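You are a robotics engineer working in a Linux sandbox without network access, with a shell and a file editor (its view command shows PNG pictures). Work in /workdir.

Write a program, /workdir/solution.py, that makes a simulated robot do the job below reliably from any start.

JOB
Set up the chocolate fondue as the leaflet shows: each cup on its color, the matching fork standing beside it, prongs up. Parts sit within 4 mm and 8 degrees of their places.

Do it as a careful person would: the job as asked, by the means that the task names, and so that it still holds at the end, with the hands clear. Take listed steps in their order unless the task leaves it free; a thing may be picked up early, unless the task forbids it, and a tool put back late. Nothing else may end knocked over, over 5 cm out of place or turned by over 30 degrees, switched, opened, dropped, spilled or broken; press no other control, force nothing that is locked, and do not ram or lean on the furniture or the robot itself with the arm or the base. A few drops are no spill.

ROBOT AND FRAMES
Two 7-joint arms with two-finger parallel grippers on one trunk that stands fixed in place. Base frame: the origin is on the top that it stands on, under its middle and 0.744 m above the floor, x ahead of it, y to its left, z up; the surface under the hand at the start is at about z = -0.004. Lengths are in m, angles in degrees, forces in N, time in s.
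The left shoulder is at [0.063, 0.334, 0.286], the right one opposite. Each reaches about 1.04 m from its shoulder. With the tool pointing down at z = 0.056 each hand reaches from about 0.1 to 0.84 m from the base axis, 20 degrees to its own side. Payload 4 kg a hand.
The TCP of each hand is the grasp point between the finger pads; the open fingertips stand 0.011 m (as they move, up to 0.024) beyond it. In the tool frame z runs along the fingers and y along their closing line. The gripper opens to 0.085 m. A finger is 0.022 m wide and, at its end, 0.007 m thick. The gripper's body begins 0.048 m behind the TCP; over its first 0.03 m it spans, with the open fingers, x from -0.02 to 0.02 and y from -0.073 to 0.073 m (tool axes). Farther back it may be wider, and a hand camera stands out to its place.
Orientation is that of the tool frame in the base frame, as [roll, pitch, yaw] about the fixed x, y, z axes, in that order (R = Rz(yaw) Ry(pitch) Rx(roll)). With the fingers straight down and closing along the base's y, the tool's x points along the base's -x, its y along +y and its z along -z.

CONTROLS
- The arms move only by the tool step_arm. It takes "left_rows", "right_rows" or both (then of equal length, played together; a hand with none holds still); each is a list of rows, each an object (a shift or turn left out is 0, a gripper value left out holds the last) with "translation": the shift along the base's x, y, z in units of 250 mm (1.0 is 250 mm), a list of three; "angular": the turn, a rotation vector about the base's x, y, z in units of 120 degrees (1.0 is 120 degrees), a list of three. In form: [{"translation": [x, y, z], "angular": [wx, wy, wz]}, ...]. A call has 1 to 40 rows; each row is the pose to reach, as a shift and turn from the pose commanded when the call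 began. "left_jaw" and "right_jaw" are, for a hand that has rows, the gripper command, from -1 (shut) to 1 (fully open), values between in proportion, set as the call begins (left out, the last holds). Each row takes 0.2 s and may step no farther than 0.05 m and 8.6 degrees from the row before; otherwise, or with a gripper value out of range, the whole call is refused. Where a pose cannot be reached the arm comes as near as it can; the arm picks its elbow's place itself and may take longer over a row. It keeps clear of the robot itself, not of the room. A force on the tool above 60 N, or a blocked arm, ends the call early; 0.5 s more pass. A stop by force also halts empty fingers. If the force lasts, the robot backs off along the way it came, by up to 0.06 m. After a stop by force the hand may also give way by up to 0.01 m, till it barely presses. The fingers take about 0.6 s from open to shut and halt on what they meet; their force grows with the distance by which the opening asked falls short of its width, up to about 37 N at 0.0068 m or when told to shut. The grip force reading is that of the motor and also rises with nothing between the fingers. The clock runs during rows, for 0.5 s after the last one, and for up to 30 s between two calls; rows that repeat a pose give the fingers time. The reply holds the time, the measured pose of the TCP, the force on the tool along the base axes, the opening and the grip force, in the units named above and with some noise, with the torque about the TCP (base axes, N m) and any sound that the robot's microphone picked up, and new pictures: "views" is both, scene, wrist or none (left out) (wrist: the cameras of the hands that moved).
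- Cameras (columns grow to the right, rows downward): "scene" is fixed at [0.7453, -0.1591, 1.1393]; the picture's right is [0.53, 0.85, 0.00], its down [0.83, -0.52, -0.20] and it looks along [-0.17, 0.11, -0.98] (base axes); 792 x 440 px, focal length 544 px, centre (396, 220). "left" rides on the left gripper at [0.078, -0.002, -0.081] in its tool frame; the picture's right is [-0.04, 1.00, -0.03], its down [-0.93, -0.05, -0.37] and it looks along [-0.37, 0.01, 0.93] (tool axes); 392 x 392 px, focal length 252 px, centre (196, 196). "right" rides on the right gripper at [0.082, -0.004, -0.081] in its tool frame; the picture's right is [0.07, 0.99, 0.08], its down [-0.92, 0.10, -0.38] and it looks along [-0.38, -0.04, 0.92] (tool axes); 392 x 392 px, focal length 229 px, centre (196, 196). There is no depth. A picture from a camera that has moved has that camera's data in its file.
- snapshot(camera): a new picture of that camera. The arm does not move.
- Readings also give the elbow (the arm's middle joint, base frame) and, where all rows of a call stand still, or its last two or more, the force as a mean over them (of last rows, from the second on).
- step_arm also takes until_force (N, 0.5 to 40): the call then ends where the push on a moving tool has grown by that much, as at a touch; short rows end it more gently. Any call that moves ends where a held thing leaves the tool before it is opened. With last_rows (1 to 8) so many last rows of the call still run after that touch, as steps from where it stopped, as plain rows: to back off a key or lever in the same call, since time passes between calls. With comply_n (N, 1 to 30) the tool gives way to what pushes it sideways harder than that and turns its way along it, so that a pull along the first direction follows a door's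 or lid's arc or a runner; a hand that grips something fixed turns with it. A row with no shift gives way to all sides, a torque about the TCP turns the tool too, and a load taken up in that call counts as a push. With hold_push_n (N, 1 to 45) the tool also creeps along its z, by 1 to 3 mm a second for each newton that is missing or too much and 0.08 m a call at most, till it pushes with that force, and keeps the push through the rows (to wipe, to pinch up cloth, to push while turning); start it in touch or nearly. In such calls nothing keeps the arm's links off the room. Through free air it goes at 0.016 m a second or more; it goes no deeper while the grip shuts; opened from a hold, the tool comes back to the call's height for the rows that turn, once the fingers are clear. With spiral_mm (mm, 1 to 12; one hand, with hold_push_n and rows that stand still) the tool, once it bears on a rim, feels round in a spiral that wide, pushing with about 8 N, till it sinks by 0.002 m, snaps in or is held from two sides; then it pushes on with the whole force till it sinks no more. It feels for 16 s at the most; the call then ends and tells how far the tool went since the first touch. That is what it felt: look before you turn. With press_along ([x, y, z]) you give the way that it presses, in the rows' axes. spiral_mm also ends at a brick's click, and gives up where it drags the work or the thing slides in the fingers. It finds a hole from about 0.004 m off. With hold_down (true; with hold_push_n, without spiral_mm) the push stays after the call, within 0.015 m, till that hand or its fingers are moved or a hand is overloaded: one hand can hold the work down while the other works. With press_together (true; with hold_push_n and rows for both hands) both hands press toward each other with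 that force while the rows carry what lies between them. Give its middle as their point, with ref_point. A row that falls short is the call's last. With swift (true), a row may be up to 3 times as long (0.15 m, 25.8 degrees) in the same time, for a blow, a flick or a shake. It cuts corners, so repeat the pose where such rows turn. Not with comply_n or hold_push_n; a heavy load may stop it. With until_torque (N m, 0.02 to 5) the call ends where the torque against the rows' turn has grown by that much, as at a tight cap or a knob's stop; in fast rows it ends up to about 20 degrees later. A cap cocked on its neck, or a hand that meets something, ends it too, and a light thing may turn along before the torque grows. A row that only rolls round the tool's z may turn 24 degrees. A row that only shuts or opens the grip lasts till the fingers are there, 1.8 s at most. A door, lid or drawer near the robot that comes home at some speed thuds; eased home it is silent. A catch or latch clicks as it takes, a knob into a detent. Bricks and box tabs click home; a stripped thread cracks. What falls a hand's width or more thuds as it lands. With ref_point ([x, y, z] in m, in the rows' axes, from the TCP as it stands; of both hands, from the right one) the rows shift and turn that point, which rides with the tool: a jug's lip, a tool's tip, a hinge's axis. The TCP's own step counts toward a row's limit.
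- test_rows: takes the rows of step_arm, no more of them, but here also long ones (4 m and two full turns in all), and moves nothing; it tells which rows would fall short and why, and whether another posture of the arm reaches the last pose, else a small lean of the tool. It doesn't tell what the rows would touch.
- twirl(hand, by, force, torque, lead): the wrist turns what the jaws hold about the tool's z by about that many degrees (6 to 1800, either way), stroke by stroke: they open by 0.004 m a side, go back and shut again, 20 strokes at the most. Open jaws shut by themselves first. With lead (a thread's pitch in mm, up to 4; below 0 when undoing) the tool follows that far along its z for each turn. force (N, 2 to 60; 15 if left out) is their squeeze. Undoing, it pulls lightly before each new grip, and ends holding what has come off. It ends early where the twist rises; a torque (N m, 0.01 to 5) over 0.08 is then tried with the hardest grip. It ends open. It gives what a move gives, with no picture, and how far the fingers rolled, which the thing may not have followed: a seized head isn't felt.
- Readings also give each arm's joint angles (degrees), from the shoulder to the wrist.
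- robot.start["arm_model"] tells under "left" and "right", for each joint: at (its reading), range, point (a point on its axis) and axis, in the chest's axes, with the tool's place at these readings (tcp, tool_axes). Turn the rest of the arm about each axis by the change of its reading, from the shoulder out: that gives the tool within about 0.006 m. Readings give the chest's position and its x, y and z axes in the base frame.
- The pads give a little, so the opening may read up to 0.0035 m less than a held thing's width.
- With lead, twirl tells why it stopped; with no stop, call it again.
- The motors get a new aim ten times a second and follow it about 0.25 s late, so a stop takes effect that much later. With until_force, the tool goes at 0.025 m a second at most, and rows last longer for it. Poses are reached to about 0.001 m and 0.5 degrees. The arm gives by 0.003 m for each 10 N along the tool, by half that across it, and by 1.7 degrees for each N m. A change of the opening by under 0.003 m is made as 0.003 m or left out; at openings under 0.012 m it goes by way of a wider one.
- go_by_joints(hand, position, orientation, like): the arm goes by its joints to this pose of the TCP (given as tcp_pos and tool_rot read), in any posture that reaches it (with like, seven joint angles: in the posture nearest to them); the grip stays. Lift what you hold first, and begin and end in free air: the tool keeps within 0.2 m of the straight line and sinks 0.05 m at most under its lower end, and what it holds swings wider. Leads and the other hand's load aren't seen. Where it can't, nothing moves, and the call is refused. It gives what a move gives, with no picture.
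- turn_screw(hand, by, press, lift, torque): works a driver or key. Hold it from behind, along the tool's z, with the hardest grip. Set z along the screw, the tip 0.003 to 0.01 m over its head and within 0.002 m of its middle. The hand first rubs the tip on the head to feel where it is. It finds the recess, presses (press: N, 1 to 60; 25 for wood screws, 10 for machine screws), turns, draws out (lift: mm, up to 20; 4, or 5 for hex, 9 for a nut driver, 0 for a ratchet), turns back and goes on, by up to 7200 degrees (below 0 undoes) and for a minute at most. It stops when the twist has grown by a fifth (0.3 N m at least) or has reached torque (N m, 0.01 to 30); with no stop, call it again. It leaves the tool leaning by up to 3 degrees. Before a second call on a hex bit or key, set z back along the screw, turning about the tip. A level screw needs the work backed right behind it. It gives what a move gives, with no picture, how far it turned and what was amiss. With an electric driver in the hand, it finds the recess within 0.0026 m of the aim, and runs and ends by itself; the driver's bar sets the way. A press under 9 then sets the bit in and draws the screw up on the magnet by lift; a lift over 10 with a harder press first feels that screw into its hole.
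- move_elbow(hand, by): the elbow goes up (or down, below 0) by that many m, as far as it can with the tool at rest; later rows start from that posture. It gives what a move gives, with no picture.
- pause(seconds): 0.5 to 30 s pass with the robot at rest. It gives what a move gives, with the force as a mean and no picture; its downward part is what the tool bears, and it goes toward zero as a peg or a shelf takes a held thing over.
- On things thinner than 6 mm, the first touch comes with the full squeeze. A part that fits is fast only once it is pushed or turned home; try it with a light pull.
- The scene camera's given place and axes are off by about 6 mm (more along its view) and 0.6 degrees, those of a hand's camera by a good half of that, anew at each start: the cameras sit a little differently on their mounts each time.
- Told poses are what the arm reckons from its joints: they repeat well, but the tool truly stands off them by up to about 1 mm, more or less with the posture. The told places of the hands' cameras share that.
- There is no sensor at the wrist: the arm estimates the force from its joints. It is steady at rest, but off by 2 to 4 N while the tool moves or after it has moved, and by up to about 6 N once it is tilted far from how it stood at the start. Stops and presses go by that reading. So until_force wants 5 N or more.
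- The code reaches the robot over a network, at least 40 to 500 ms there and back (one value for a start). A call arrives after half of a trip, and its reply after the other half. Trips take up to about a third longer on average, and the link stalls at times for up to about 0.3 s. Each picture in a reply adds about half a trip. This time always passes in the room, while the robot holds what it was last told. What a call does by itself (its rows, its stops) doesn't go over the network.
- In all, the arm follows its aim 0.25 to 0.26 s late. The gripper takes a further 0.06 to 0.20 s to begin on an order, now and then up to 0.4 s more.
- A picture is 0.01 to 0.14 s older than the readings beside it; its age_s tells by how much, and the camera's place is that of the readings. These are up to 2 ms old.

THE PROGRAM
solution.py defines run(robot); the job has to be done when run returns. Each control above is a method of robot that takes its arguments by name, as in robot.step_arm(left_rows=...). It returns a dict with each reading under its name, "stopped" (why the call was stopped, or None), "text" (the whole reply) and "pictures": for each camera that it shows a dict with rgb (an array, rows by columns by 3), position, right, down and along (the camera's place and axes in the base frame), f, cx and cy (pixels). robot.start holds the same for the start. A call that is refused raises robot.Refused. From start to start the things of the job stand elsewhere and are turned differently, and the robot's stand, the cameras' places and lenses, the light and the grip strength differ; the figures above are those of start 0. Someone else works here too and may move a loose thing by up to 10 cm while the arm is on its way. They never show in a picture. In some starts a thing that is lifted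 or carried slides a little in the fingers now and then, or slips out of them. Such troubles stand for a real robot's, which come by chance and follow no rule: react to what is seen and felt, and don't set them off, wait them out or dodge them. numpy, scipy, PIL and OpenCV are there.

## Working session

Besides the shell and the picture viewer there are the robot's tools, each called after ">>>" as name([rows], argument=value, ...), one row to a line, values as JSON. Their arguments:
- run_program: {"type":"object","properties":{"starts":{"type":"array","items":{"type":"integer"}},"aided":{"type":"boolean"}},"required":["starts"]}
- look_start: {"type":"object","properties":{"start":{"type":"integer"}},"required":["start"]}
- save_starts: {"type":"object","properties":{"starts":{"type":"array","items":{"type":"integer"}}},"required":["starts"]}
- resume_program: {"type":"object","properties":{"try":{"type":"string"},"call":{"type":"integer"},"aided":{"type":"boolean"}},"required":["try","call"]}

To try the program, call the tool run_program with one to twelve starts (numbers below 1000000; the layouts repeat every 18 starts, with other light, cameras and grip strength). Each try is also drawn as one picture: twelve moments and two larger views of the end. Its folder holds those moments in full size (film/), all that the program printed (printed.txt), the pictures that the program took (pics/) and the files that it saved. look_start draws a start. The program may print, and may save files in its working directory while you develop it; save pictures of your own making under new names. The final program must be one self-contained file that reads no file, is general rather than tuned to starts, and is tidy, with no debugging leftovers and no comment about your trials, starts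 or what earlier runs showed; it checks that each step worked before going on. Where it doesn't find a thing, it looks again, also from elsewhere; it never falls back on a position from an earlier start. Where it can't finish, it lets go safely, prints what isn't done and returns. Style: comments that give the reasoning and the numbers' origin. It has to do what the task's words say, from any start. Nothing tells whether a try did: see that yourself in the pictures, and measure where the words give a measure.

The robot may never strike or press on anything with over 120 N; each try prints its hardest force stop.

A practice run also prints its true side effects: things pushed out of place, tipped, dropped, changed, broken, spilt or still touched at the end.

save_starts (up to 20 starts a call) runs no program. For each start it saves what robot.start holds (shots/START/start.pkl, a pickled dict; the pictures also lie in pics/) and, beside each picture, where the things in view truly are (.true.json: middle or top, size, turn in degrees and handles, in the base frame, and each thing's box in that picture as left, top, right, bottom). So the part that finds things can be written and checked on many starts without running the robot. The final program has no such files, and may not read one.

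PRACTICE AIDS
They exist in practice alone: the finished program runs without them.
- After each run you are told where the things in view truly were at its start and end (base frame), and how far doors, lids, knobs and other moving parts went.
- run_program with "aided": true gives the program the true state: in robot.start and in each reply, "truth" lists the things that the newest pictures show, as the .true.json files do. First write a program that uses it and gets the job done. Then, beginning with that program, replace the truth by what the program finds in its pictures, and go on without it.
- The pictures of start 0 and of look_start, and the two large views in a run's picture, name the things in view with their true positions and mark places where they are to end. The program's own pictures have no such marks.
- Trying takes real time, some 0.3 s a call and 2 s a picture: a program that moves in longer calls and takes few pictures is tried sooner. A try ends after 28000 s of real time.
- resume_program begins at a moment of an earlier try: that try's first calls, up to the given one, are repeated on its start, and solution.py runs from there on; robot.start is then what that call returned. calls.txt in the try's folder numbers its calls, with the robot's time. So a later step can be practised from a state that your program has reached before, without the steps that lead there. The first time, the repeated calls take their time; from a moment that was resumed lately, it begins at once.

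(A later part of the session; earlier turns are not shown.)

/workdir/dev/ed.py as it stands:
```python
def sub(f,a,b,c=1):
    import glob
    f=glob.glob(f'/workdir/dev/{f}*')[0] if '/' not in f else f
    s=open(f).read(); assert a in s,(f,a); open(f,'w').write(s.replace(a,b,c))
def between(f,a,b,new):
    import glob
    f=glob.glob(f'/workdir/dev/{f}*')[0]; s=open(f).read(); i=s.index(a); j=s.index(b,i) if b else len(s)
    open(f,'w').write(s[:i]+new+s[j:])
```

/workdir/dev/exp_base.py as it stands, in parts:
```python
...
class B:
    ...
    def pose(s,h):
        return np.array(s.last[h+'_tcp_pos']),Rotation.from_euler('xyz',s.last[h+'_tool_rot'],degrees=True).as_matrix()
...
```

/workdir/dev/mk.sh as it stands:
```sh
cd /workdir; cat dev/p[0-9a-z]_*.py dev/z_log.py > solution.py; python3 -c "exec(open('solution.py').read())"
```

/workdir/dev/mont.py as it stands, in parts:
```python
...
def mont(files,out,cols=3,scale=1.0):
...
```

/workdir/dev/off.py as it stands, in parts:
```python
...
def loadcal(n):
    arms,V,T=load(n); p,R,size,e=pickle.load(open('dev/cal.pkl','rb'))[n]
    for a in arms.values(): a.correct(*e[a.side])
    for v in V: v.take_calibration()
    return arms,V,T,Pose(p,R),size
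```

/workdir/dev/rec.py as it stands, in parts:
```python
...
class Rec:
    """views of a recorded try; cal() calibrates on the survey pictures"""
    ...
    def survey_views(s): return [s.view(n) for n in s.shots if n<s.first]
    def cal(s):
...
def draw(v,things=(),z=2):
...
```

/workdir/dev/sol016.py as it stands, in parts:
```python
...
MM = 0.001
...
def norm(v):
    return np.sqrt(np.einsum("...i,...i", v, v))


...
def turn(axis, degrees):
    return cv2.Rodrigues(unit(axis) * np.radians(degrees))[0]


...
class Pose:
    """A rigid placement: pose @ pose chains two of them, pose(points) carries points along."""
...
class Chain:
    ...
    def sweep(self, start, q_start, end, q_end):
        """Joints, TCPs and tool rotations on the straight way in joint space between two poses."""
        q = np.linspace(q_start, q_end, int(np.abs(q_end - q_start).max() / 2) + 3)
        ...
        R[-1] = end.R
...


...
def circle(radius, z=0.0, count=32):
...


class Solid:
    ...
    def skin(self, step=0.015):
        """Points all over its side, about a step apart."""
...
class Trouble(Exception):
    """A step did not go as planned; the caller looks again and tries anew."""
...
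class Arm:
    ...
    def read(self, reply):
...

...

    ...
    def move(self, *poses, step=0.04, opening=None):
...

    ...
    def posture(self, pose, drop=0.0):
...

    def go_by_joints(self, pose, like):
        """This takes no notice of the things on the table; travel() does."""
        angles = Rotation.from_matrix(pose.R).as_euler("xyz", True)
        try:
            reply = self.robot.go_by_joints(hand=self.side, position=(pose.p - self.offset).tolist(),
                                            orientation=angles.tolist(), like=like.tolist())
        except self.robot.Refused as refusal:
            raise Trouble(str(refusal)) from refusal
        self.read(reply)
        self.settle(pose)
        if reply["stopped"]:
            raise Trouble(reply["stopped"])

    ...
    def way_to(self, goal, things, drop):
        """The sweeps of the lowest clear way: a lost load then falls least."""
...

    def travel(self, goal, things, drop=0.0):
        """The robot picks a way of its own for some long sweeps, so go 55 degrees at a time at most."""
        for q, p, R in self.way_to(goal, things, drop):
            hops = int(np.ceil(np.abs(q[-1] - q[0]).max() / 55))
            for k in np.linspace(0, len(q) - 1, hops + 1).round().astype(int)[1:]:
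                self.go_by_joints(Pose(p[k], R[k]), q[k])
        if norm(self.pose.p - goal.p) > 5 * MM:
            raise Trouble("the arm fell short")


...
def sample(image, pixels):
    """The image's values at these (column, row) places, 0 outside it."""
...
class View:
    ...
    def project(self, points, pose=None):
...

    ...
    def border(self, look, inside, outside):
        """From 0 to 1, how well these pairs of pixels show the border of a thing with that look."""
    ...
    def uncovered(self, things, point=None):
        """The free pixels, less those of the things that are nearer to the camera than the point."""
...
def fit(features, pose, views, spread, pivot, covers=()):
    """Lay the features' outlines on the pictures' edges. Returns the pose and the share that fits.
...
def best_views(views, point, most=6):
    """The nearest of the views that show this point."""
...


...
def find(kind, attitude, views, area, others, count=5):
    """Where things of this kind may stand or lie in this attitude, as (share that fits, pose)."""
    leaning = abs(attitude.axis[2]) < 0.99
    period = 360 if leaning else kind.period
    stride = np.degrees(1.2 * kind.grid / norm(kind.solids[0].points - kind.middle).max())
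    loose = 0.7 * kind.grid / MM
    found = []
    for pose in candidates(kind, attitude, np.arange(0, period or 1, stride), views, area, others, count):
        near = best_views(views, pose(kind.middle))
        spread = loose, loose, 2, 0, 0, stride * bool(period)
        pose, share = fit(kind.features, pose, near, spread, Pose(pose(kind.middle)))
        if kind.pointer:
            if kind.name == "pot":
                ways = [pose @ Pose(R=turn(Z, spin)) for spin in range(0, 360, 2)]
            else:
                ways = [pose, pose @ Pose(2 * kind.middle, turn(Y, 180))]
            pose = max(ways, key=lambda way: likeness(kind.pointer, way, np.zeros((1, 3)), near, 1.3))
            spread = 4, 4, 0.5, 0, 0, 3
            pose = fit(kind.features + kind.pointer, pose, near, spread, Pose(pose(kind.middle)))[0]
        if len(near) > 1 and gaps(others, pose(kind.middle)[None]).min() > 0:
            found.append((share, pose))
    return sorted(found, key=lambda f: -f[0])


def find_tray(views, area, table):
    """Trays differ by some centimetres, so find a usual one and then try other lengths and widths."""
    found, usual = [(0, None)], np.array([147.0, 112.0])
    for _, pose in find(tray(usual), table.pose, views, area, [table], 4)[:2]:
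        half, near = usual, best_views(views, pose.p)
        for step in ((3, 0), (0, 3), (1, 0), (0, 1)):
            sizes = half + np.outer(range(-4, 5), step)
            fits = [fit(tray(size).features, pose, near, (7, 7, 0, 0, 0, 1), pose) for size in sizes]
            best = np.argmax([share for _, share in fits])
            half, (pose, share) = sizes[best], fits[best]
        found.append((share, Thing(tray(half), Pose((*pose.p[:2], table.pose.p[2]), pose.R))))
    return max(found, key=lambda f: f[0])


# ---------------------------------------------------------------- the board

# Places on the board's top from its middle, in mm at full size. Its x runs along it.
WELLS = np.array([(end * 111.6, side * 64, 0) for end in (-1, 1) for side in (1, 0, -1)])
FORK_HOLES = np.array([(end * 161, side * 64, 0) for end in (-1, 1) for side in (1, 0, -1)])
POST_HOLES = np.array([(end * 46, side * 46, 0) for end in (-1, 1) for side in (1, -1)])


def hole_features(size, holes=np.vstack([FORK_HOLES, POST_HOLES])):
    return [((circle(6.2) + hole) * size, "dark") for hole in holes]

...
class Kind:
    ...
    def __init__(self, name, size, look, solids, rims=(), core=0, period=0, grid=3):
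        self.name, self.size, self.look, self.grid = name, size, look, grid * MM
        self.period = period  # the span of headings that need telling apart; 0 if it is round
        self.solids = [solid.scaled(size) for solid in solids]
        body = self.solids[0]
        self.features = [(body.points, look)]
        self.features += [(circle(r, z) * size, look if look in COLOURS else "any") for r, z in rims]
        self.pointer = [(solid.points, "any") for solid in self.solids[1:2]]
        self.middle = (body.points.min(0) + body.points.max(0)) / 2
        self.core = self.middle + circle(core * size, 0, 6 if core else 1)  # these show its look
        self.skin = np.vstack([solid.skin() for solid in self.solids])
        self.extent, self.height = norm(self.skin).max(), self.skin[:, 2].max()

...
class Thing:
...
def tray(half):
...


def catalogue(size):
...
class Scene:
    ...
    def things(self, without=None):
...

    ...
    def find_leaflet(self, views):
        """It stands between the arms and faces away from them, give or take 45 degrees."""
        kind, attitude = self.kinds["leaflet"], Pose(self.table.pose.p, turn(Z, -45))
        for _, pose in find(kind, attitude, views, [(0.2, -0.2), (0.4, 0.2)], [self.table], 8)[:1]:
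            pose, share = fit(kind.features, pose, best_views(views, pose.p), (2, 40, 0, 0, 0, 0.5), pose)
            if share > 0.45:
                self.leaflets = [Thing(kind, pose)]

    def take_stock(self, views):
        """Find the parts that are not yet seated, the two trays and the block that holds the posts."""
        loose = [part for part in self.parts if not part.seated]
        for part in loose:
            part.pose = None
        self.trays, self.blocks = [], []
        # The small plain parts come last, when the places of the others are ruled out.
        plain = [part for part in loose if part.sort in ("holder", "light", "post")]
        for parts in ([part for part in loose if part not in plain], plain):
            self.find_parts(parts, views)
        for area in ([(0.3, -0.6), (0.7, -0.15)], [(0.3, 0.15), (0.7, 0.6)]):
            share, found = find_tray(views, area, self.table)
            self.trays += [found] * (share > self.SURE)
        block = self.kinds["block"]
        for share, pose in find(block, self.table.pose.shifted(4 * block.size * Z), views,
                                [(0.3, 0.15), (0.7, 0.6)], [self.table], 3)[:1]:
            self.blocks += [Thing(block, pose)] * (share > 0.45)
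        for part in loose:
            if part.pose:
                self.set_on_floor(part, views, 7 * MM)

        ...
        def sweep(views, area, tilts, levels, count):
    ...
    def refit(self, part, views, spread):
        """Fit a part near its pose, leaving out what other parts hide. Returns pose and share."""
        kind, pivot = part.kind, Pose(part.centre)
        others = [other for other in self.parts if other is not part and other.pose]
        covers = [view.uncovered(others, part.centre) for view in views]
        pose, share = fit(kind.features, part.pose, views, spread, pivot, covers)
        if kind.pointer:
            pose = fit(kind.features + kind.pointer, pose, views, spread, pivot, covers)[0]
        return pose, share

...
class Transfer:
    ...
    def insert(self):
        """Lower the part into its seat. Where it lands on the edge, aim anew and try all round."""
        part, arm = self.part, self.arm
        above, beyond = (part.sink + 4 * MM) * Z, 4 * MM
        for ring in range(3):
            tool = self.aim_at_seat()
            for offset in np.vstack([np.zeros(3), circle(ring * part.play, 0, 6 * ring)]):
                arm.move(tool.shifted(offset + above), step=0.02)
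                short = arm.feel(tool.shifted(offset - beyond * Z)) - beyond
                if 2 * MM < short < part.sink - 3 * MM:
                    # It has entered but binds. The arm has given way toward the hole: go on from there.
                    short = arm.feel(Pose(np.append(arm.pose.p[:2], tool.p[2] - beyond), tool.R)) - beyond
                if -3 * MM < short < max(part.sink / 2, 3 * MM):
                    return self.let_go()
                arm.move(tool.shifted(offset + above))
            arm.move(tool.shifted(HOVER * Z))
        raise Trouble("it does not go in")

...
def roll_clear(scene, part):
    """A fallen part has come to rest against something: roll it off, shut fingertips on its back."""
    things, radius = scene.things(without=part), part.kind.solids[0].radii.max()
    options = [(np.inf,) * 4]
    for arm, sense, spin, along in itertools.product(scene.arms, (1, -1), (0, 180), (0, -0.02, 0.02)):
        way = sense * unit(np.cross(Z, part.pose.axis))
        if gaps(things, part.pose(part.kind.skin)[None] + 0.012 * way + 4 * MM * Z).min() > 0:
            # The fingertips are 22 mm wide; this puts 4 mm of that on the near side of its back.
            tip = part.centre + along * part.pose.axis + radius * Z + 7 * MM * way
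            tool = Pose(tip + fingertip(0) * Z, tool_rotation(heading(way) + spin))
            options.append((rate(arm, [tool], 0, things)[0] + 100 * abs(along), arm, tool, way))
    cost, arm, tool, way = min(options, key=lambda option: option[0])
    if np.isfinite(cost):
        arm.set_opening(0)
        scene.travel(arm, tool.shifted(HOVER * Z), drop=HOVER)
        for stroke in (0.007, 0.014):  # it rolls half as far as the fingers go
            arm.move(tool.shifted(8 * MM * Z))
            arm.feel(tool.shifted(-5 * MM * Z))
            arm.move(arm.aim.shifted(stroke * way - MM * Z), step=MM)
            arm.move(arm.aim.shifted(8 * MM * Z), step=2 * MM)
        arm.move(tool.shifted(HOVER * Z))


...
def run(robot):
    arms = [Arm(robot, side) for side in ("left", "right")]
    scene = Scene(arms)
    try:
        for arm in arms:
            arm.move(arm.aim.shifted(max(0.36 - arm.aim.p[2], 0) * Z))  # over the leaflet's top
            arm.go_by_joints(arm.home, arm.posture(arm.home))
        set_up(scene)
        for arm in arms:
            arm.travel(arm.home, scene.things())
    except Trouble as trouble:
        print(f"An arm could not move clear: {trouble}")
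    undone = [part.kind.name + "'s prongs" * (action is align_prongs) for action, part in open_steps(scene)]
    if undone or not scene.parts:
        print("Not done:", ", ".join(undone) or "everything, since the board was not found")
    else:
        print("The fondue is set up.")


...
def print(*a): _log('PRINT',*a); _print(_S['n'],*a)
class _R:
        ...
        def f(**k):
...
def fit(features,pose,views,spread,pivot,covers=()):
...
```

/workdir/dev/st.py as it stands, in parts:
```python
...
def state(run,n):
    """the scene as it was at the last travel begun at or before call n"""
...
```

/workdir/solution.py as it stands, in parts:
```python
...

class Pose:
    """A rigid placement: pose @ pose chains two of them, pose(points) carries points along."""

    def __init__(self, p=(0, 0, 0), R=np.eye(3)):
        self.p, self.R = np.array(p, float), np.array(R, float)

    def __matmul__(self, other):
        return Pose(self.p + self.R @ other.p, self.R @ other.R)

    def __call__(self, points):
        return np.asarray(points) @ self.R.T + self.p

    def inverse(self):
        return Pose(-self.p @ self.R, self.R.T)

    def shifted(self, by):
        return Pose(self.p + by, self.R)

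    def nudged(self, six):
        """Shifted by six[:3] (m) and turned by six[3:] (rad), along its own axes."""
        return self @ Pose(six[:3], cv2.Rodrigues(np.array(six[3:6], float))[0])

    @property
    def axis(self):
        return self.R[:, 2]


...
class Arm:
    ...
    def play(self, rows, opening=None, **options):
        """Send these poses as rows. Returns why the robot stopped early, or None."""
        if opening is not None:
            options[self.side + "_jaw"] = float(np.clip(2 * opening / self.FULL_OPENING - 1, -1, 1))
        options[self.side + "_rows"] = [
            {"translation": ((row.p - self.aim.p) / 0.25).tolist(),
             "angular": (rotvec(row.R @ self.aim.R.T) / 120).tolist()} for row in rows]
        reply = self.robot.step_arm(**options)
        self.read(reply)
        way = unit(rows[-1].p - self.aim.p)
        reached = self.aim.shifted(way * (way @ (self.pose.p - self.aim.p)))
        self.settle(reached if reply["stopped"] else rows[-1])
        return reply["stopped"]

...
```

View /workdir/runs/016_start48/film.png

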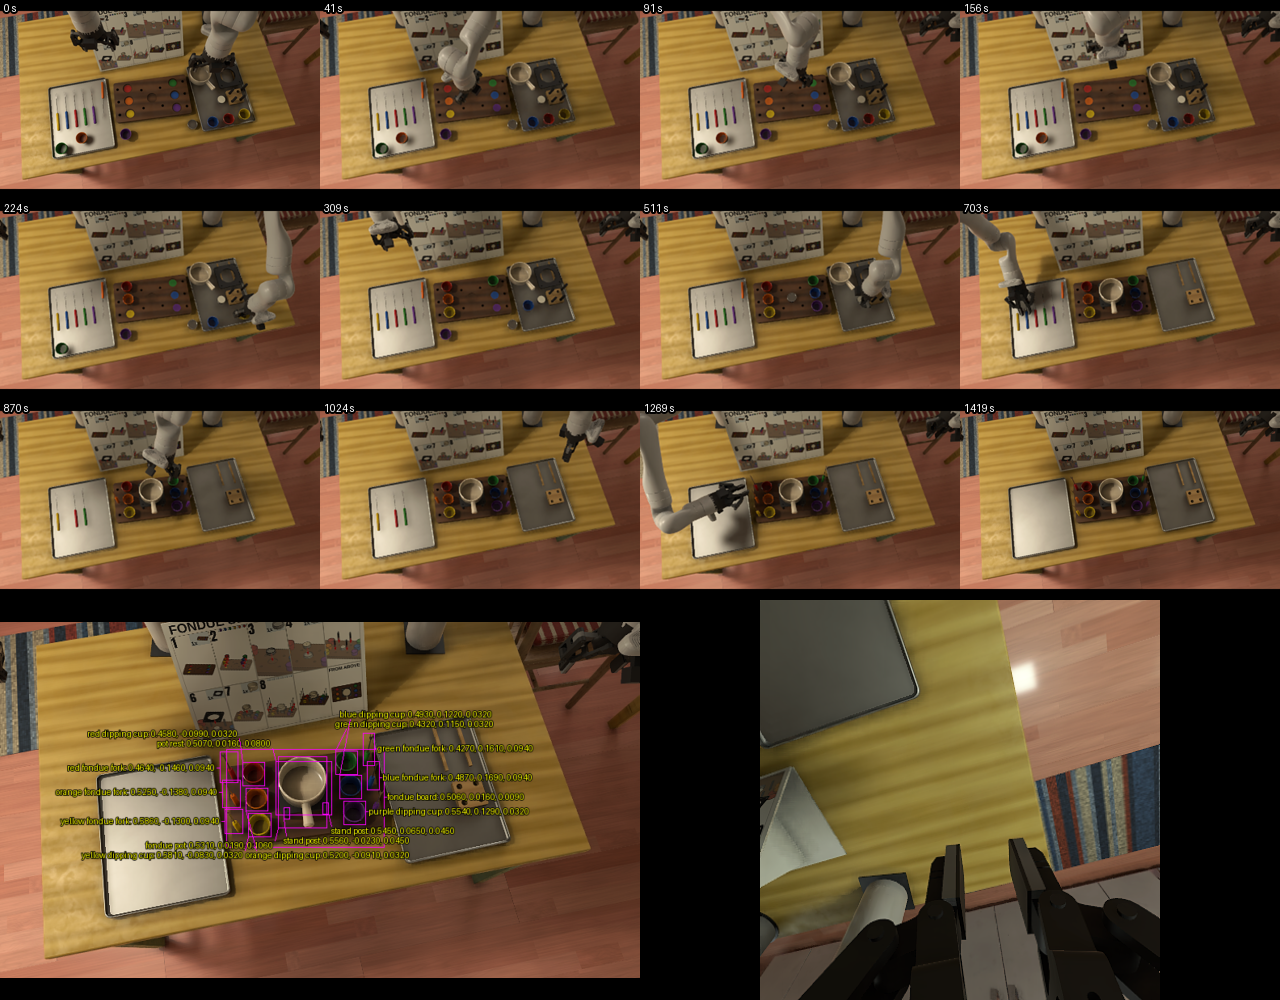

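```bash
cd /workdir && grep -h -A1 "find leaflet" runs/016*/log.txt; grep -h -A8 "TAKE tea light" runs/016*/log.txt | grep -E "shut|took"; grep -h -B0 -A12 "TAKE post" runs/016*/log.txt | grep shut | awk '{print $5}' | uniq | head -12; grep -h -A25 "^  67.*find red cup" runs/016_start45/log.txt | grep -E "tray|cup"
```

```text
  65   116   find leaflet [0.68, 0.56, 0.48] [0.199 0.05  0.129]
  65   116   fit find_leaflet 0.78 v6 [-0.4 -0.4  0. ] [ 0.   0.  -0.1]
--
  67   122   find leaflet [0.69, 0.5, 0.48] [0.201 0.029 0.129]
  67   122   fit find_leaflet 0.82 v6 [ 1.9 -0.7  0. ] [ 0.  0. -0.]
--
  65   147   find leaflet [0.74, 0.45, 0.38] [ 0.203 -0.061  0.128]
  65   147   fit find_leaflet 0.68 v6 [-0.  -0.5  0. ] [ 0.  0. -0.]
--
  66   140   find leaflet [0.84, 0.55, 0.53] [ 0.183 -0.01   0.127]
  66   140   fit find_leaflet 0.83 v6 [ 0.1 -0.1  0. ] [0. 0. 0.]
--
  67   125   find leaflet [0.91, 0.58, 0.55] [ 0.246 -0.046  0.131]
  67   125   fit find_leaflet 0.00 v6 [0. 0. 0.] [0. 0. 0.]
--
  66   129   find leaflet [0.68, 0.48, 0.43] [ 0.194 -0.033  0.126]
  66   129   fit find_leaflet 0.80 v6 [1.5 2.5 0. ] [ 0.  0. -0.]
 191   343   shut 0.0357 9.9
 192   344   took 0.0357
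 232   412   shut 0.0376 9.8
 233   413   took 0.0376
 192   437   shut 0.0347 7.5
 193   438   took 0.0347
 191   406   shut 0.0372 7.4
 192   407   took 0.0372
 241   511   shut 0.036 10.3
 242   512   took 0.036
 193   383   shut 0.0347 7.8
 194   384   took 0.0347
0.0
41.3
41.7
41.9
0.0
0.1
41.3
36.7
36.2
36.7
36.6
36.7
  67   122   find red cup [0.58, 0.36, 0.24] [0.602 0.431 0.015]
  67   122   find orange cup [0.7, 0.27, 0.12] [ 0.665 -0.271  0.017]
  67   122   find yellow cup [0.57, 0.27, 0.14] [0.597 0.52  0.016]
  67   122   find green cup [0.63, 0.09, 0.09] [ 0.686 -0.336  0.016]
  67   122   find blue cup [0.75, 0.14, 0.1] [0.617 0.358 0.017]
  67   122   find purple cup [0.76, 0.19, 0.15] [ 0.683 -0.195  0.017]
  67   122   find tray [0.72, 0.59, 0.36] [ 0.53  -0.282  0.001]
  67   122   tray 0.75 [0.135 0.112 0.   ] [ 0.518 -0.283 -0.007]
  67   122   find tray [0.54, 0.43, 0.35] [0.494 0.406 0.001]
  67   122   tray 0.8 [0.154 0.116 0.   ] [ 0.487  0.408 -0.007]
  67   122     red cup err[ 1.  -0.1 -0.9] tilt 0/0 yaw 1/42
  67   122     orange cup err[ 1.4 -1.4 -4.9] tilt 0/0 yaw 0/-76
  67   122     yellow cup err[ 1.   0.1 -0.9] tilt 0/0 yaw -0/-179
  67   122     green cup err[ 1.6 -2.  -4.9] tilt 0/0 yaw -0/-118
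```

```bash
cd /workdir && cat dev/off.py; cat dev/t_scene.py; cat > /tmp/a.py <<'E'
exec(open('dev/st.py').read())
sc,arm,goal=state('016_45',70)
V=sc.rec.survey_views()
t=sc.trays[0]
near=best_views(V,t.pose.p)
mont([draw(v,[(t.kind,t.pose)],1.2) for v in near],3,'/tmp/m.png')
E
OMP_NUM_THREADS=1 python3 /tmp/a.py
```

```text
import pickle,glob,sys,time
from types import SimpleNamespace as NS
for f in sorted(glob.glob('dev/p[0-9a-z]_*.py')): exec(compile(open(f).read(),f,'exec'))
sys.path.insert(0,'dev'); from mont import mont
np.set_printoptions(suppress=True,linewidth=200)
FILES={int(f.split('start')[1].split('/')[0]):f for f in glob.glob('runs/01[23]_*/shots.pkl')}
class FakeArm:
    def __init__(s,side): s.side=side; s.mount_error=np.zeros(6); s.offset=np.zeros(3); s.balls=hand_balls(np.array([.08,0,-.081]))
    def correct(s,m,o): s.mount_error,s.offset=m,o
def load(n):
    truth,S=pickle.load(open(FILES[n],'rb'))
    arms={s:FakeArm(s) for s in('left','right')}; V=[]; T={}
    for tag,side,pic,pose,op,tr in S:
        a=arms[side]; a.pose=Pose(*pose); a.opening=op; a.load=None; v=View(pic,a); v.tag=tag; v.raw=pic['rgb']; V.append(v)
        for t in tr or []: T[t['name']+(str(np.round(np.array(t['centre'][:2])/.02)) if 'post' in t['name'] else '')]=t
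    L=[]
    for t in list(truth)+list(T.values()):
        if not any(u['name']==t['name'] and norm(np.subtract(u['centre'],t['centre']))<.005 for u in L): L.append(t)
    return arms,V,L
def loadcal(n):
    arms,V,T=load(n); p,R,size,e=pickle.load(open('dev/cal.pkl','rb'))[n]
    for a in arms.values(): a.correct(*e[a.side])
    for v in V: v.take_calibration()
    return arms,V,T,Pose(p,R),size
exec(open('dev/rec.py').read())
def mkscene(n):
    if '_' in n:
        r=Rec(n); arms=r.arms; V=r.survey_views(); T=[t for v in V for t in v.truth or []]
    else:
        fake,V,T=load(int(n)); st=pickle.load(open('shots/0/start.pkl','rb'))
        arms=[Arm(NS(start=st),s) for s in('left','right')]
        for v in V: v.arm=arms[v.arm.side=='right']
    sc=Scene(arms); sc.look_at=lambda *a,**k:[]; sc.look_over_half=lambda arm,spin=0:[v for v in V if v.arm is arm]
    return sc,V,T
_find=find; LOG=[]
def find(kind,*a,**k):
    F=_find(kind,*a,**k); LOG.append(kind.name[:3]+kind.name.split()[-1][0]+' '+'/'.join('%.2f'%f[0] for f in (F or [[0]])[:6 if kind.name=='post' else 2])); return F
if __name__=='__main__':
  for n in sys.argv[1:]:
    sc,V,T=mkscene(n); t=time.time(); LOG.clear(); sc.survey(0); bad=[]
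    for p in sc.parts:
        k=p.kind; name=k.name
        if p.pose is None: bad.append(name+' MISSING'); continue
        tt=[x for x in T if name.split()[0] in x['name'].split() and name.split()[-1]==x['name'].split()[-1]]
        c=p.pose((0,-25*k.size*(name=='pot'),k.height/2))
        if tt:
            e=min((c-x['centre'] for x in tt),key=norm)*1000
            if norm(e)>2.3: bad.append(f'{name} {e.round(1)}')
    print(n,'%.0fs'%(time.time()-t),len(sc.trays),len(sc.blocks),len(sc.leaflets),bad,' '.join(l for l in LOG if l[:4] in ('holh','teal','posp','blob') or (l[:3]!='tra' and float(l.split()[-1][:4])<.5)))
    pickle.dump((sc.kinds['board'].size,[(f.kind.name,f.kind.solids[0].half[:2],f.pose.p,f.pose.R) for f in sc.things() if not isinstance(f,Part)],[(p.kind.name,p.pose and (p.pose.p,p.pose.R),p.seat.p,p.sink,p.play) for p in sc.parts]),open(f'dev/scene{n}.pkl','wb'))Traceback (most recent call last):
  File "/tmp/a.py", line 6, in <module>
    mont([draw(v,[(t.kind,t.pose)],1.2) for v in near],3,'/tmp/m.png')
    ~~~~^^^^^^^^^^^^^^^^^^^^^^^^^^^^^^^^^^^^^^^^^^^^^^^^^^^^^^^^^^^^^^
  File "/workdir/dev/mont.py", line 6, in mont
    rows=(len(ims)+cols-1)//cols
          ~~~~~~~~^~~~~
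TypeError: unsupported operand type(s) for +: 'int' and 'str'
```

```bash
cd /workdir && cat dev/mont.py; sed -i "s#,3,'/tmp/m.png'#,'/tmp/m.png',3#" /tmp/a.py; OMP_NUM_THREADS=1 python3 /tmp/a.py
```

```text
import sys, numpy as np, cv2
def mont(files,out,cols=3,scale=1.0):
    ims=[cv2.imread(f) if isinstance(f,str) else f for f in files]
    ims=[cv2.resize(i,None,fx=scale,fy=scale,interpolation=cv2.INTER_CUBIC) for i in ims]
    h=max(i.shape[0] for i in ims); w=max(i.shape[1] for i in ims)
    rows=(len(ims)+cols-1)//cols
    g=np.zeros((rows*h,cols*w,3),np.uint8)
    for k,i in enumerate(ims):
        if isinstance(files[k],str): cv2.putText(i,files[k].split('/')[-1],(2,12),0,0.4,(0,255,255),1)
        g[k//cols*h:k//cols*h+i.shape[0],k%cols*w:k%cols*w+i.shape[1]]=i
    cv2.imwrite(out,g)
if __name__=='__main__':
    mont(sys.argv[4:],sys.argv[1],int(sys.argv[2]),float(sys.argv[3]))
```

View /tmp/m.png

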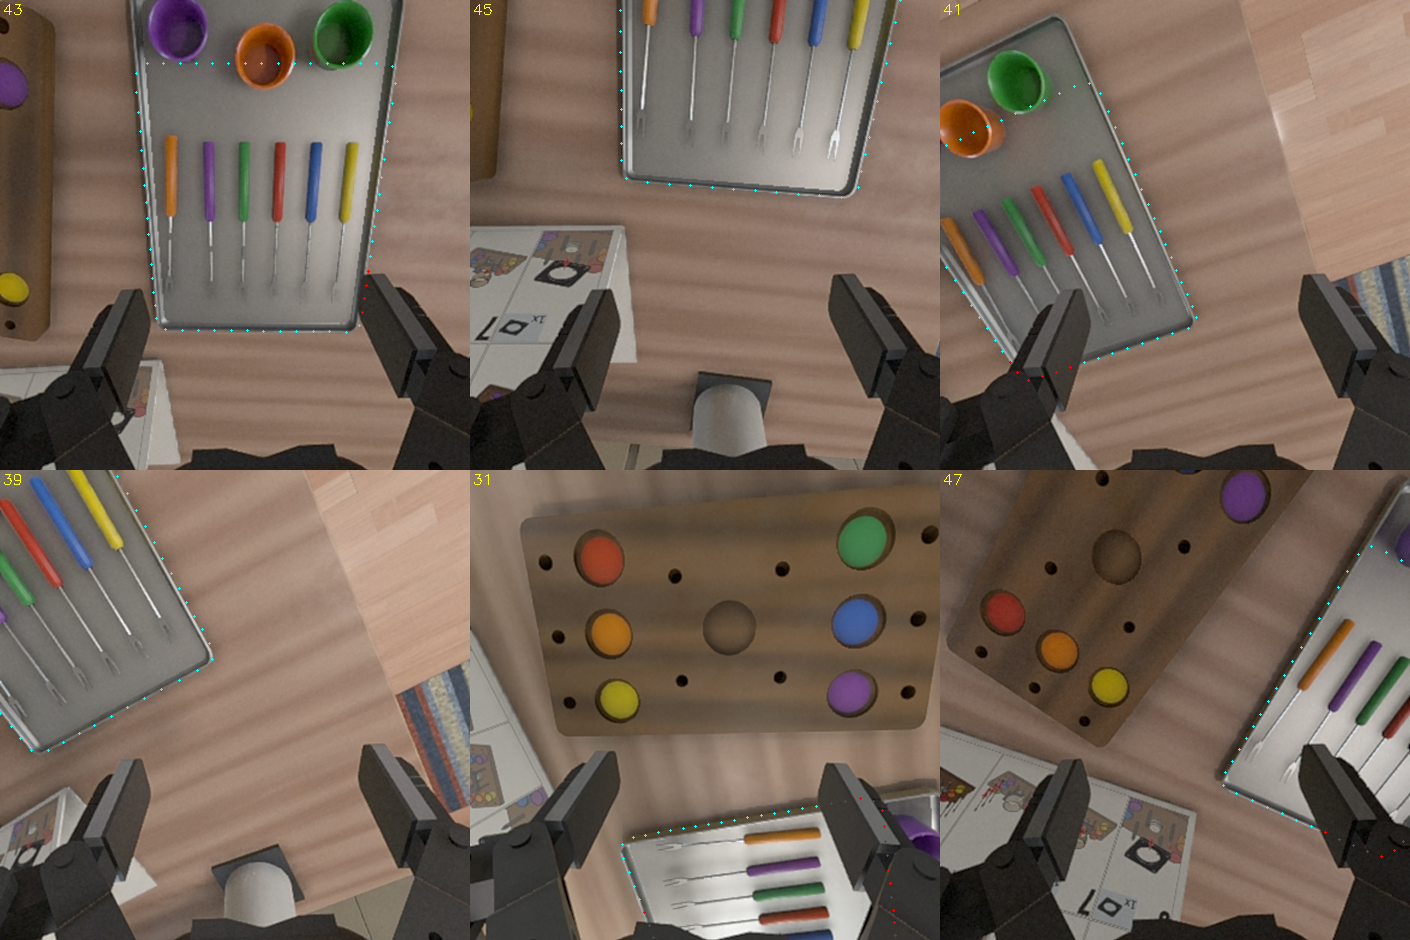

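```bash
cd /workdir && python3 - <<'E'
import sys; sys.path.insert(0,'dev')
from ed import *
between('p6','def find_tray',None,'''def find_tray(views, area, table):
    """Trays differ by up to 10 cm, so find a usual one and then move each side onto the true rim."""
    found, usual = [(0, None)], tray((147, 112))
    for _, pose in find(usual, table.pose, views, area, [table], 4)[:2]:
        pose.p[2], corner, sides = table.pose.p[2], usual.skin.max(0), []
        for k in range(4):
            side, changes = pose @ Pose(R=turn(Z, 90 * k)), np.arange(-0.05, 0.11, MM)
            along = np.outer(np.linspace(-0.8, 0.8, 15), corner[1 - k % 2] * Y) + corner[2] * Z
            rim = np.outer(corner[k % 2] + changes, X)[:, None] + along
            shown, visible = 0, 10
            for view in views:
                inside, outside = (view.project(side(rim + way * 2.5 * MM * X)) for way in (-1, 1))
                free = sample(view.free, inside) & sample(view.free, outside)
                shown, visible = shown + free * view.border("pale", inside, outside), visible + free.sum(1)
            merit = ndimage.uniform_filter(shown.sum(1) / visible, 5) - 2 * np.abs(changes)
            sides.append(corner[k % 2] + changes[merit.argmax()])
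        high, low = np.reshape(sides, (2, 2))
        kind, pose = tray((high + low) / 2 / MM - 14), pose @ Pose(np.append(high - low, 0) / 2)
        pose, share = fit(kind.features, pose, best_views(views, pose.p), (1, 1, 0, 0, 0, 0.5), pose)
        found.append((share, Thing(kind, pose)))
    return max(found, key=lambda f: f[0])


''')
sub('p9','''            pose, share = fit(kind.features, pose, best_views(views, pose.p), (2, 40, 0, 0, 0, 0.5), pose)
''','''            near = best_views(views, pose(kind.middle))
            pose, share = fit(kind.features, pose, near, (2, 40, 0, 0, 0, 0.5), pose)
''')
E
cat > dev/t_tray.py <<'E'
exec(open('dev/rec.py').read())
def data(n):
    if '_' in n:
        r=Rec(n).cal(); return r.survey_views(),r.size,r.table
    arms,V,T,b,size=loadcal(int(n)); return V,size,b.p[2]-24*size
def ortho(V,z,res=2.5*MM):
    xs,ys=np.arange(.2,.85,res),np.arange(-.62,.62,res); P=np.stack(np.meshgrid(xs,ys,[z],indexing='ij'),-1)[:,:,0]
    acc=0;W=1e-9
    for v in V:
        px=v.project(P); w=sample(v.free,px)*np.exp(-norm((P-v.pose.p)[...,:2])/.015)[...]; acc=acc+sample(v.rgb,px)*w[...,None]*1e9; W=W+w*1e9
    im=(255*(acc/W[...,None]/255)**.7).astype('u1')[...,::-1].copy()
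    return im,lambda p:np.stack([(p[...,1]+.62)/res,(p[...,0]-.2)/res],-1).round().astype(np.int32)
if __name__=='__main__':
  ims=[]
  for n in sys.argv[2:]:
    V,size,table=data(n); tb=Thing(catalogue(size)['table'],Pose(table*Z)); im,to=ortho(V,table+.0135); out=[]
    for area in ([(0.3, -0.6), (0.7, -0.15)], [(0.3, 0.15), (0.7, 0.6)]):
        t=time.time(); sh,T=find_tray(V,area,tb); out.append(f'{sh:.2f} {T.kind.solids[0].half[:2].round(3)} {time.time()-t:.1f}s')
        for p in to(T.pose(T.kind.skin[T.kind.skin[:,2]>.01])): cv2.circle(im,tuple(p.tolist()),1,(255,255,0),-1)
    print(n,out); cv2.putText(im,n,(2,14),0,.5,(0,255,255),1); ims.append(im)
  mont(ims,sys.argv[1],3)
E
export OMP_NUM_THREADS=1; python3 dev/t_tray.py /tmp/m1.png 016_44 016_45 016_46 016_47 016_48 016_49 015_37 015_38 015_39 015_40 015_42 015_43 & python3 dev/t_tray.py /tmp/m2.png 014_0 014_5 91 92 94 96 100 101 102 106 107; wait
```

```text
014_0 ['0.74 [0.15  0.113] 3.6s', '0.77 [0.147 0.111] 4.2s']
014_5 ['0.66 [0.143 0.109] 3.8s', '0.66 [0.156 0.117] 4.5s']
91 ['0.63 [0.146 0.116] 4.2s', '0.58 [0.147 0.11 ] 4.6s']
92 ['0.73 [0.122 0.152] 3.4s', '0.55 [0.15  0.112] 1.8s']
94 ['0.60 [0.153 0.109] 3.1s', '0.70 [0.143 0.108] 3.6s']
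96 ['0.79 [0.157 0.112] 5.1s', '0.78 [0.145 0.109] 5.0s']
100 ['0.60 [0.148 0.116] 3.8s', '0.62 [0.143 0.107] 2.5s']
101 ['0.83 [0.153 0.107] 4.8s', '0.72 [0.154 0.116] 4.5s']
102 ['0.61 [0.156 0.124] 4.8s', '0.72 [0.15  0.112] 4.6s']
106 ['0.81 [0.156 0.123] 4.4s', '0.54 [0.149 0.111] 2.5s']
107 ['0.65 [0.144 0.121] 5.0s', '0.63 [0.153 0.114] 4.1s']
016_44 ['0.74 [0.158 0.112] 3.9s', '0.73 [0.146 0.109] 4.7s']
016_45 ['0.70 [0.167 0.11 ] 4.6s', '0.77 [0.156 0.117] 4.8s']
016_46 ['0.65 [0.147 0.115] 2.9s', '0.70 [0.143 0.108] 2.6s']
016_47 ['0.83 [0.153 0.107] 3.7s', '0.70 [0.154 0.115] 3.0s']
016_48 ['0.70 [0.124 0.155] 4.3s', '0.65 [0.15  0.112] 4.0s']
016_49 ['0.68 [0.146 0.112] 5.0s', '0.59 [0.146 0.109] 4.3s']
015_37 ['0.68 [0.144 0.115] 3.3s', '0.52 [0.145 0.109] 2.7s']
015_38 ['0.71 [0.122 0.153] 5.5s', '0.78 [0.15  0.112] 5.2s']
015_39 ['0.69 [0.158 0.114] 4.0s', '0.82 [0.146 0.109] 4.5s']
015_40 ['0.61 [0.178 0.109] 5.3s', '0.68 [0.144 0.108] 4.5s']
015_42 ['0.61 [0.157 0.112] 3.3s', '0.72 [0.145 0.109] 3.5s']
015_43 ['0.90 [0.166 0.118] 5.0s', '0.89 [0.143 0.107] 3.1s']
```

View /tmp/m1.png

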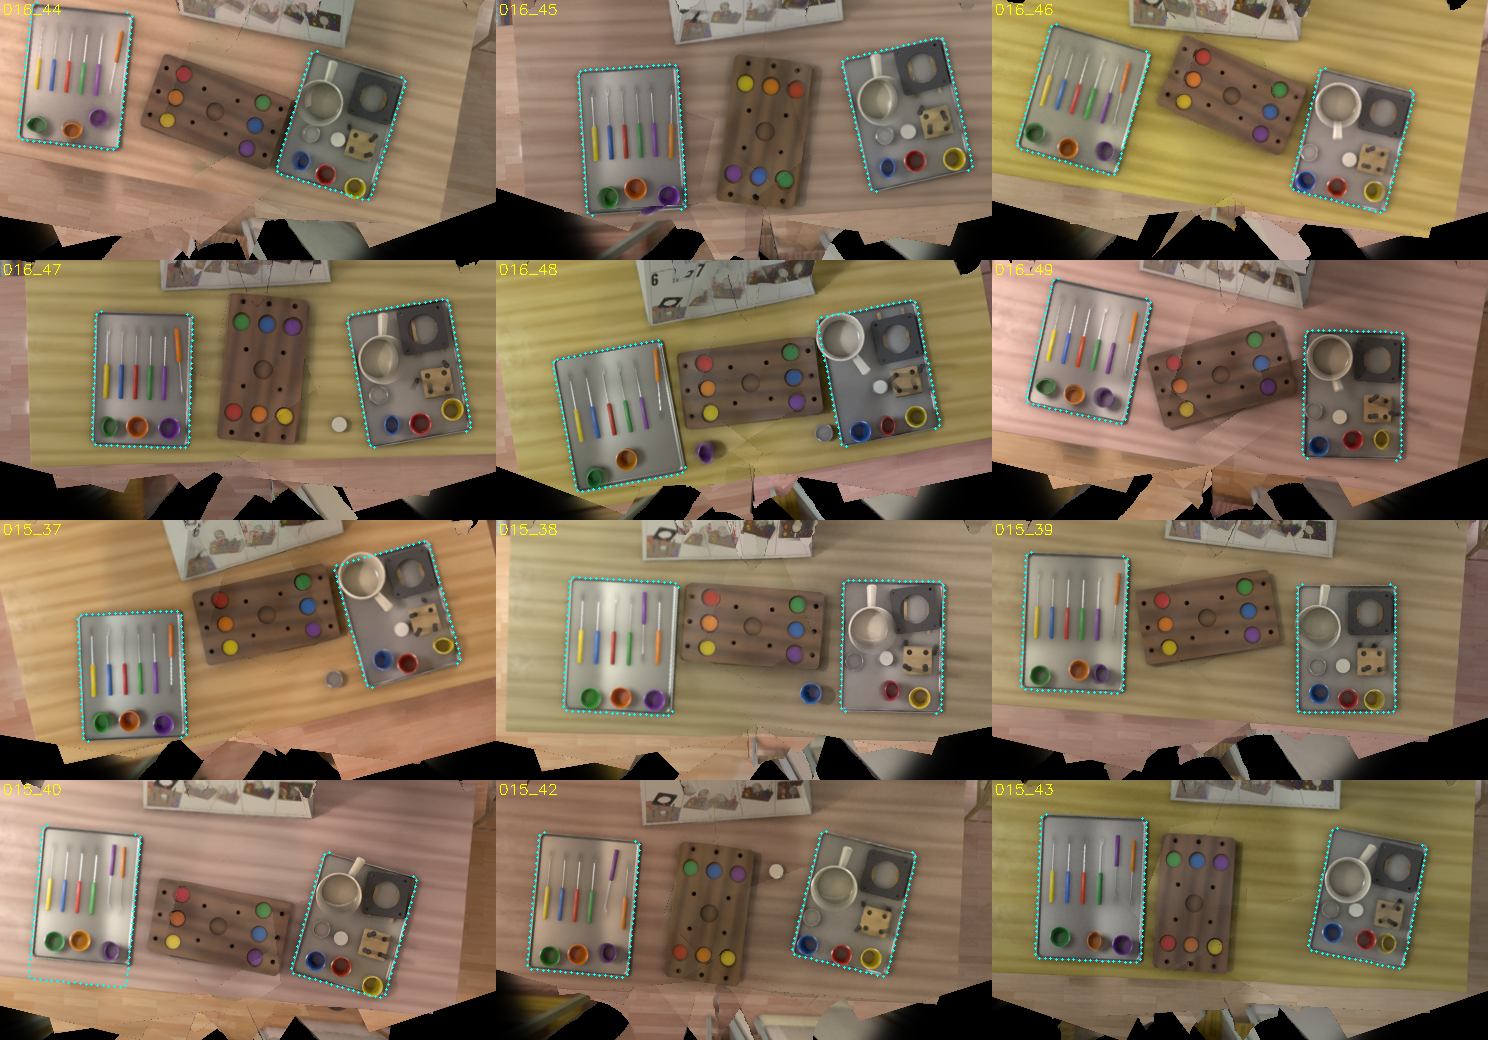

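```bash
cd /workdir && python3 - <<'E'
import sys; sys.path.insert(0,'dev')
from ed import *
sub('p6','def find_tray(views, area, table):','def find_tray(views, area, table, parts):')
sub('p6','''    found, usual = [(0, None)], tray((147, 112))
''','''    found, usual = [(0, None)], tray((147, 112))
    covers = [view.uncovered(parts) for view in views]
''')
sub('p6','''            for view in views:
                inside, outside = (view.project(side(rim''','''            for view, cover in zip(views, covers):
                inside, outside = (view.project(side(rim''')
sub('p6','free = sample(view.free, inside) & sample(view.free, outside)','free = sample(cover, inside) & sample(cover, outside)')
sub('p9','find_tray(views, area, self.table)','find_tray(views, area, self.table, [part for part in self.parts if part.pose])')
sub('p9','''        others = [other for other in self.parts if other is not part and other.pose]
''','''        others = [other for other in self.parts if other.pose  # but not the one that it lies on or in
                  and norm((other.centre - part.centre)[:2]) > other.kind.radius]
''')
sub('p8','''        self.middle = (body''','''        self.radius = norm(body.points[:, :2]).max()
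        self.middle = (body''')
sub('pb','''    things, radius = scene.things(without=part), part.kind.solids[0].radii.max()
''','''    things = scene.things(without=part)
''')
sub('pb','+ radius * Z +','+ part.kind.radius * Z +')
between('p4','    def travel(self',None,'''    def hop(self, q, p, R):
        """Follow a piece of a sweep. Where the robot refuses the whole of it, it takes the halves."""
        try:
            self.go_by_joints(Pose(p[-1], R[-1]), q[-1])
        except self.robot.Refused:
            if len(q) < 4:
                return self.move(Pose(p[-1], R[-1]))
            for half in np.array_split(np.arange(len(q)), 2):
                self.hop(q[half], p[half], R[half])

    def travel(self, goal, things, drop=0.0):
        """The robot may pick a way of its own for a long sweep, above all with a load: so go in hops."""
        for q, p, R in self.way_to(goal, things, drop):
            hops = int(np.ceil(np.abs(q[-1] - q[0]).max() / (35 if self.load else 55)))
            for piece in np.array_split(np.arange(1, len(q)), hops) if hops else ():
                self.hop(q[piece], p[piece], R[piece])
        if norm(self.pose.p - goal.p) > 5 * MM:
            raise Trouble("the arm fell short")


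''')
sub('p4','''        try:
            reply = self.robot.go_by_joints(hand=self.side, position=(pose.p - self.offset).tolist(),
                                            orientation=angles.tolist(), like=like.tolist())
        except self.robot.Refused as refusal:
            raise Trouble(str(refusal)) from refusal
''','''        reply = self.robot.go_by_joints(hand=self.side, position=(pose.p - self.offset).tolist(),
                                        orientation=angles.tolist(), like=like.tolist())
''')
sub('pb','''            arm.go_by_joints(arm.home, arm.posture(arm.home))
''','''            arm.hop(*arm.chain.sweep(arm.aim, arm.joints, arm.home, arm.posture(arm.home)))
''')
sub('pb','above, beyond = (part.sink + 4 * MM) * Z, 4 * MM','above, beyond = (part.sink + 4 * MM) * Z, 7 * MM')
sub('pb','if -3 * MM < short < max','if -6 * MM < short < max')
E
grep -n "swing(" dev/p*_*.py; sh dev/mk.sh; export OMP_NUM_THREADS=1; (python3 dev/t_scene.py 016_45 015_40 | cut -c1-200) & python3 dev/t_dry.py 016_49 016_48; wait
```

```text
dev/p1_geom.py:53:def swing(a, b):
016_49 [ 0.49 -0.05] 105 31s bluf inf r10 6 r45 h24|oraf 9 r40 h15|purf 7 l10 h32|yelf 10 r10 h30|gref inf r0 7 r45 h25|redf 9 r10 h12
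016_48 [0.51 0.02] 97 20s bluf 7 r50 h22|oraf 12 r28 h14|purf 5 l40 h31|gref 9 r34 h25|yelf 7 r28 h18|redf 6 r28 h36
016_45 52s 2 1 1 [] holh 0.66/0.48 teal 0.84/0.66 posp 0.77/0.72/0.69/0.66/0.31/0.17 blob 0.57/0.33
015_40 58s 2 1 1 [] yelf 0.46/0.31 holh 0.64/0.50 teal 0.81/0.54 posp 0.70/0.65/0.64/0.61/0.47/0.43 blob 0.67/0.41
```

```bash
cd /workdir && python3 - <<'E'
import sys; sys.path.insert(0,'dev')
from ed import *
between('p1','def swing','class Pose','')
sub('p4','''        reply = self.robot.step_arm(**options)
''','''        try:
            reply = self.robot.step_arm(**options)
        except self.robot.Refused as refusal:
            raise Trouble(str(refusal)) from refusal
''')
E
sh dev/mk.sh; python3 -c "import ast;ast.parse(open('solution.py').read())"; ls runs/016_start48 runs/016_start48/film; cat runs/016_start48/printed.txt
```

```text
runs/016_start48:
cal.pkl
calls.txt
film
film.png
log.txt
pics
printed.txt
rec.pkl
solution.py
states.pkl

runs/016_start48/film:
00_0s.png
01_41s.png
02_91s.png
03_156s.png
04_224s.png
05_309s.png
06_511s.png
07_703s.png
08_870s.png
09_1024s.png
10_1269s.png
11_1419s.png
139 blue cup: it is no longer where it was
428 green fork: it found no way there; nothing moved
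494 green fork: it found no way there; nothing moved
686 The fondue is set up.
calls 686 clock 1419.3 cpu 316
```

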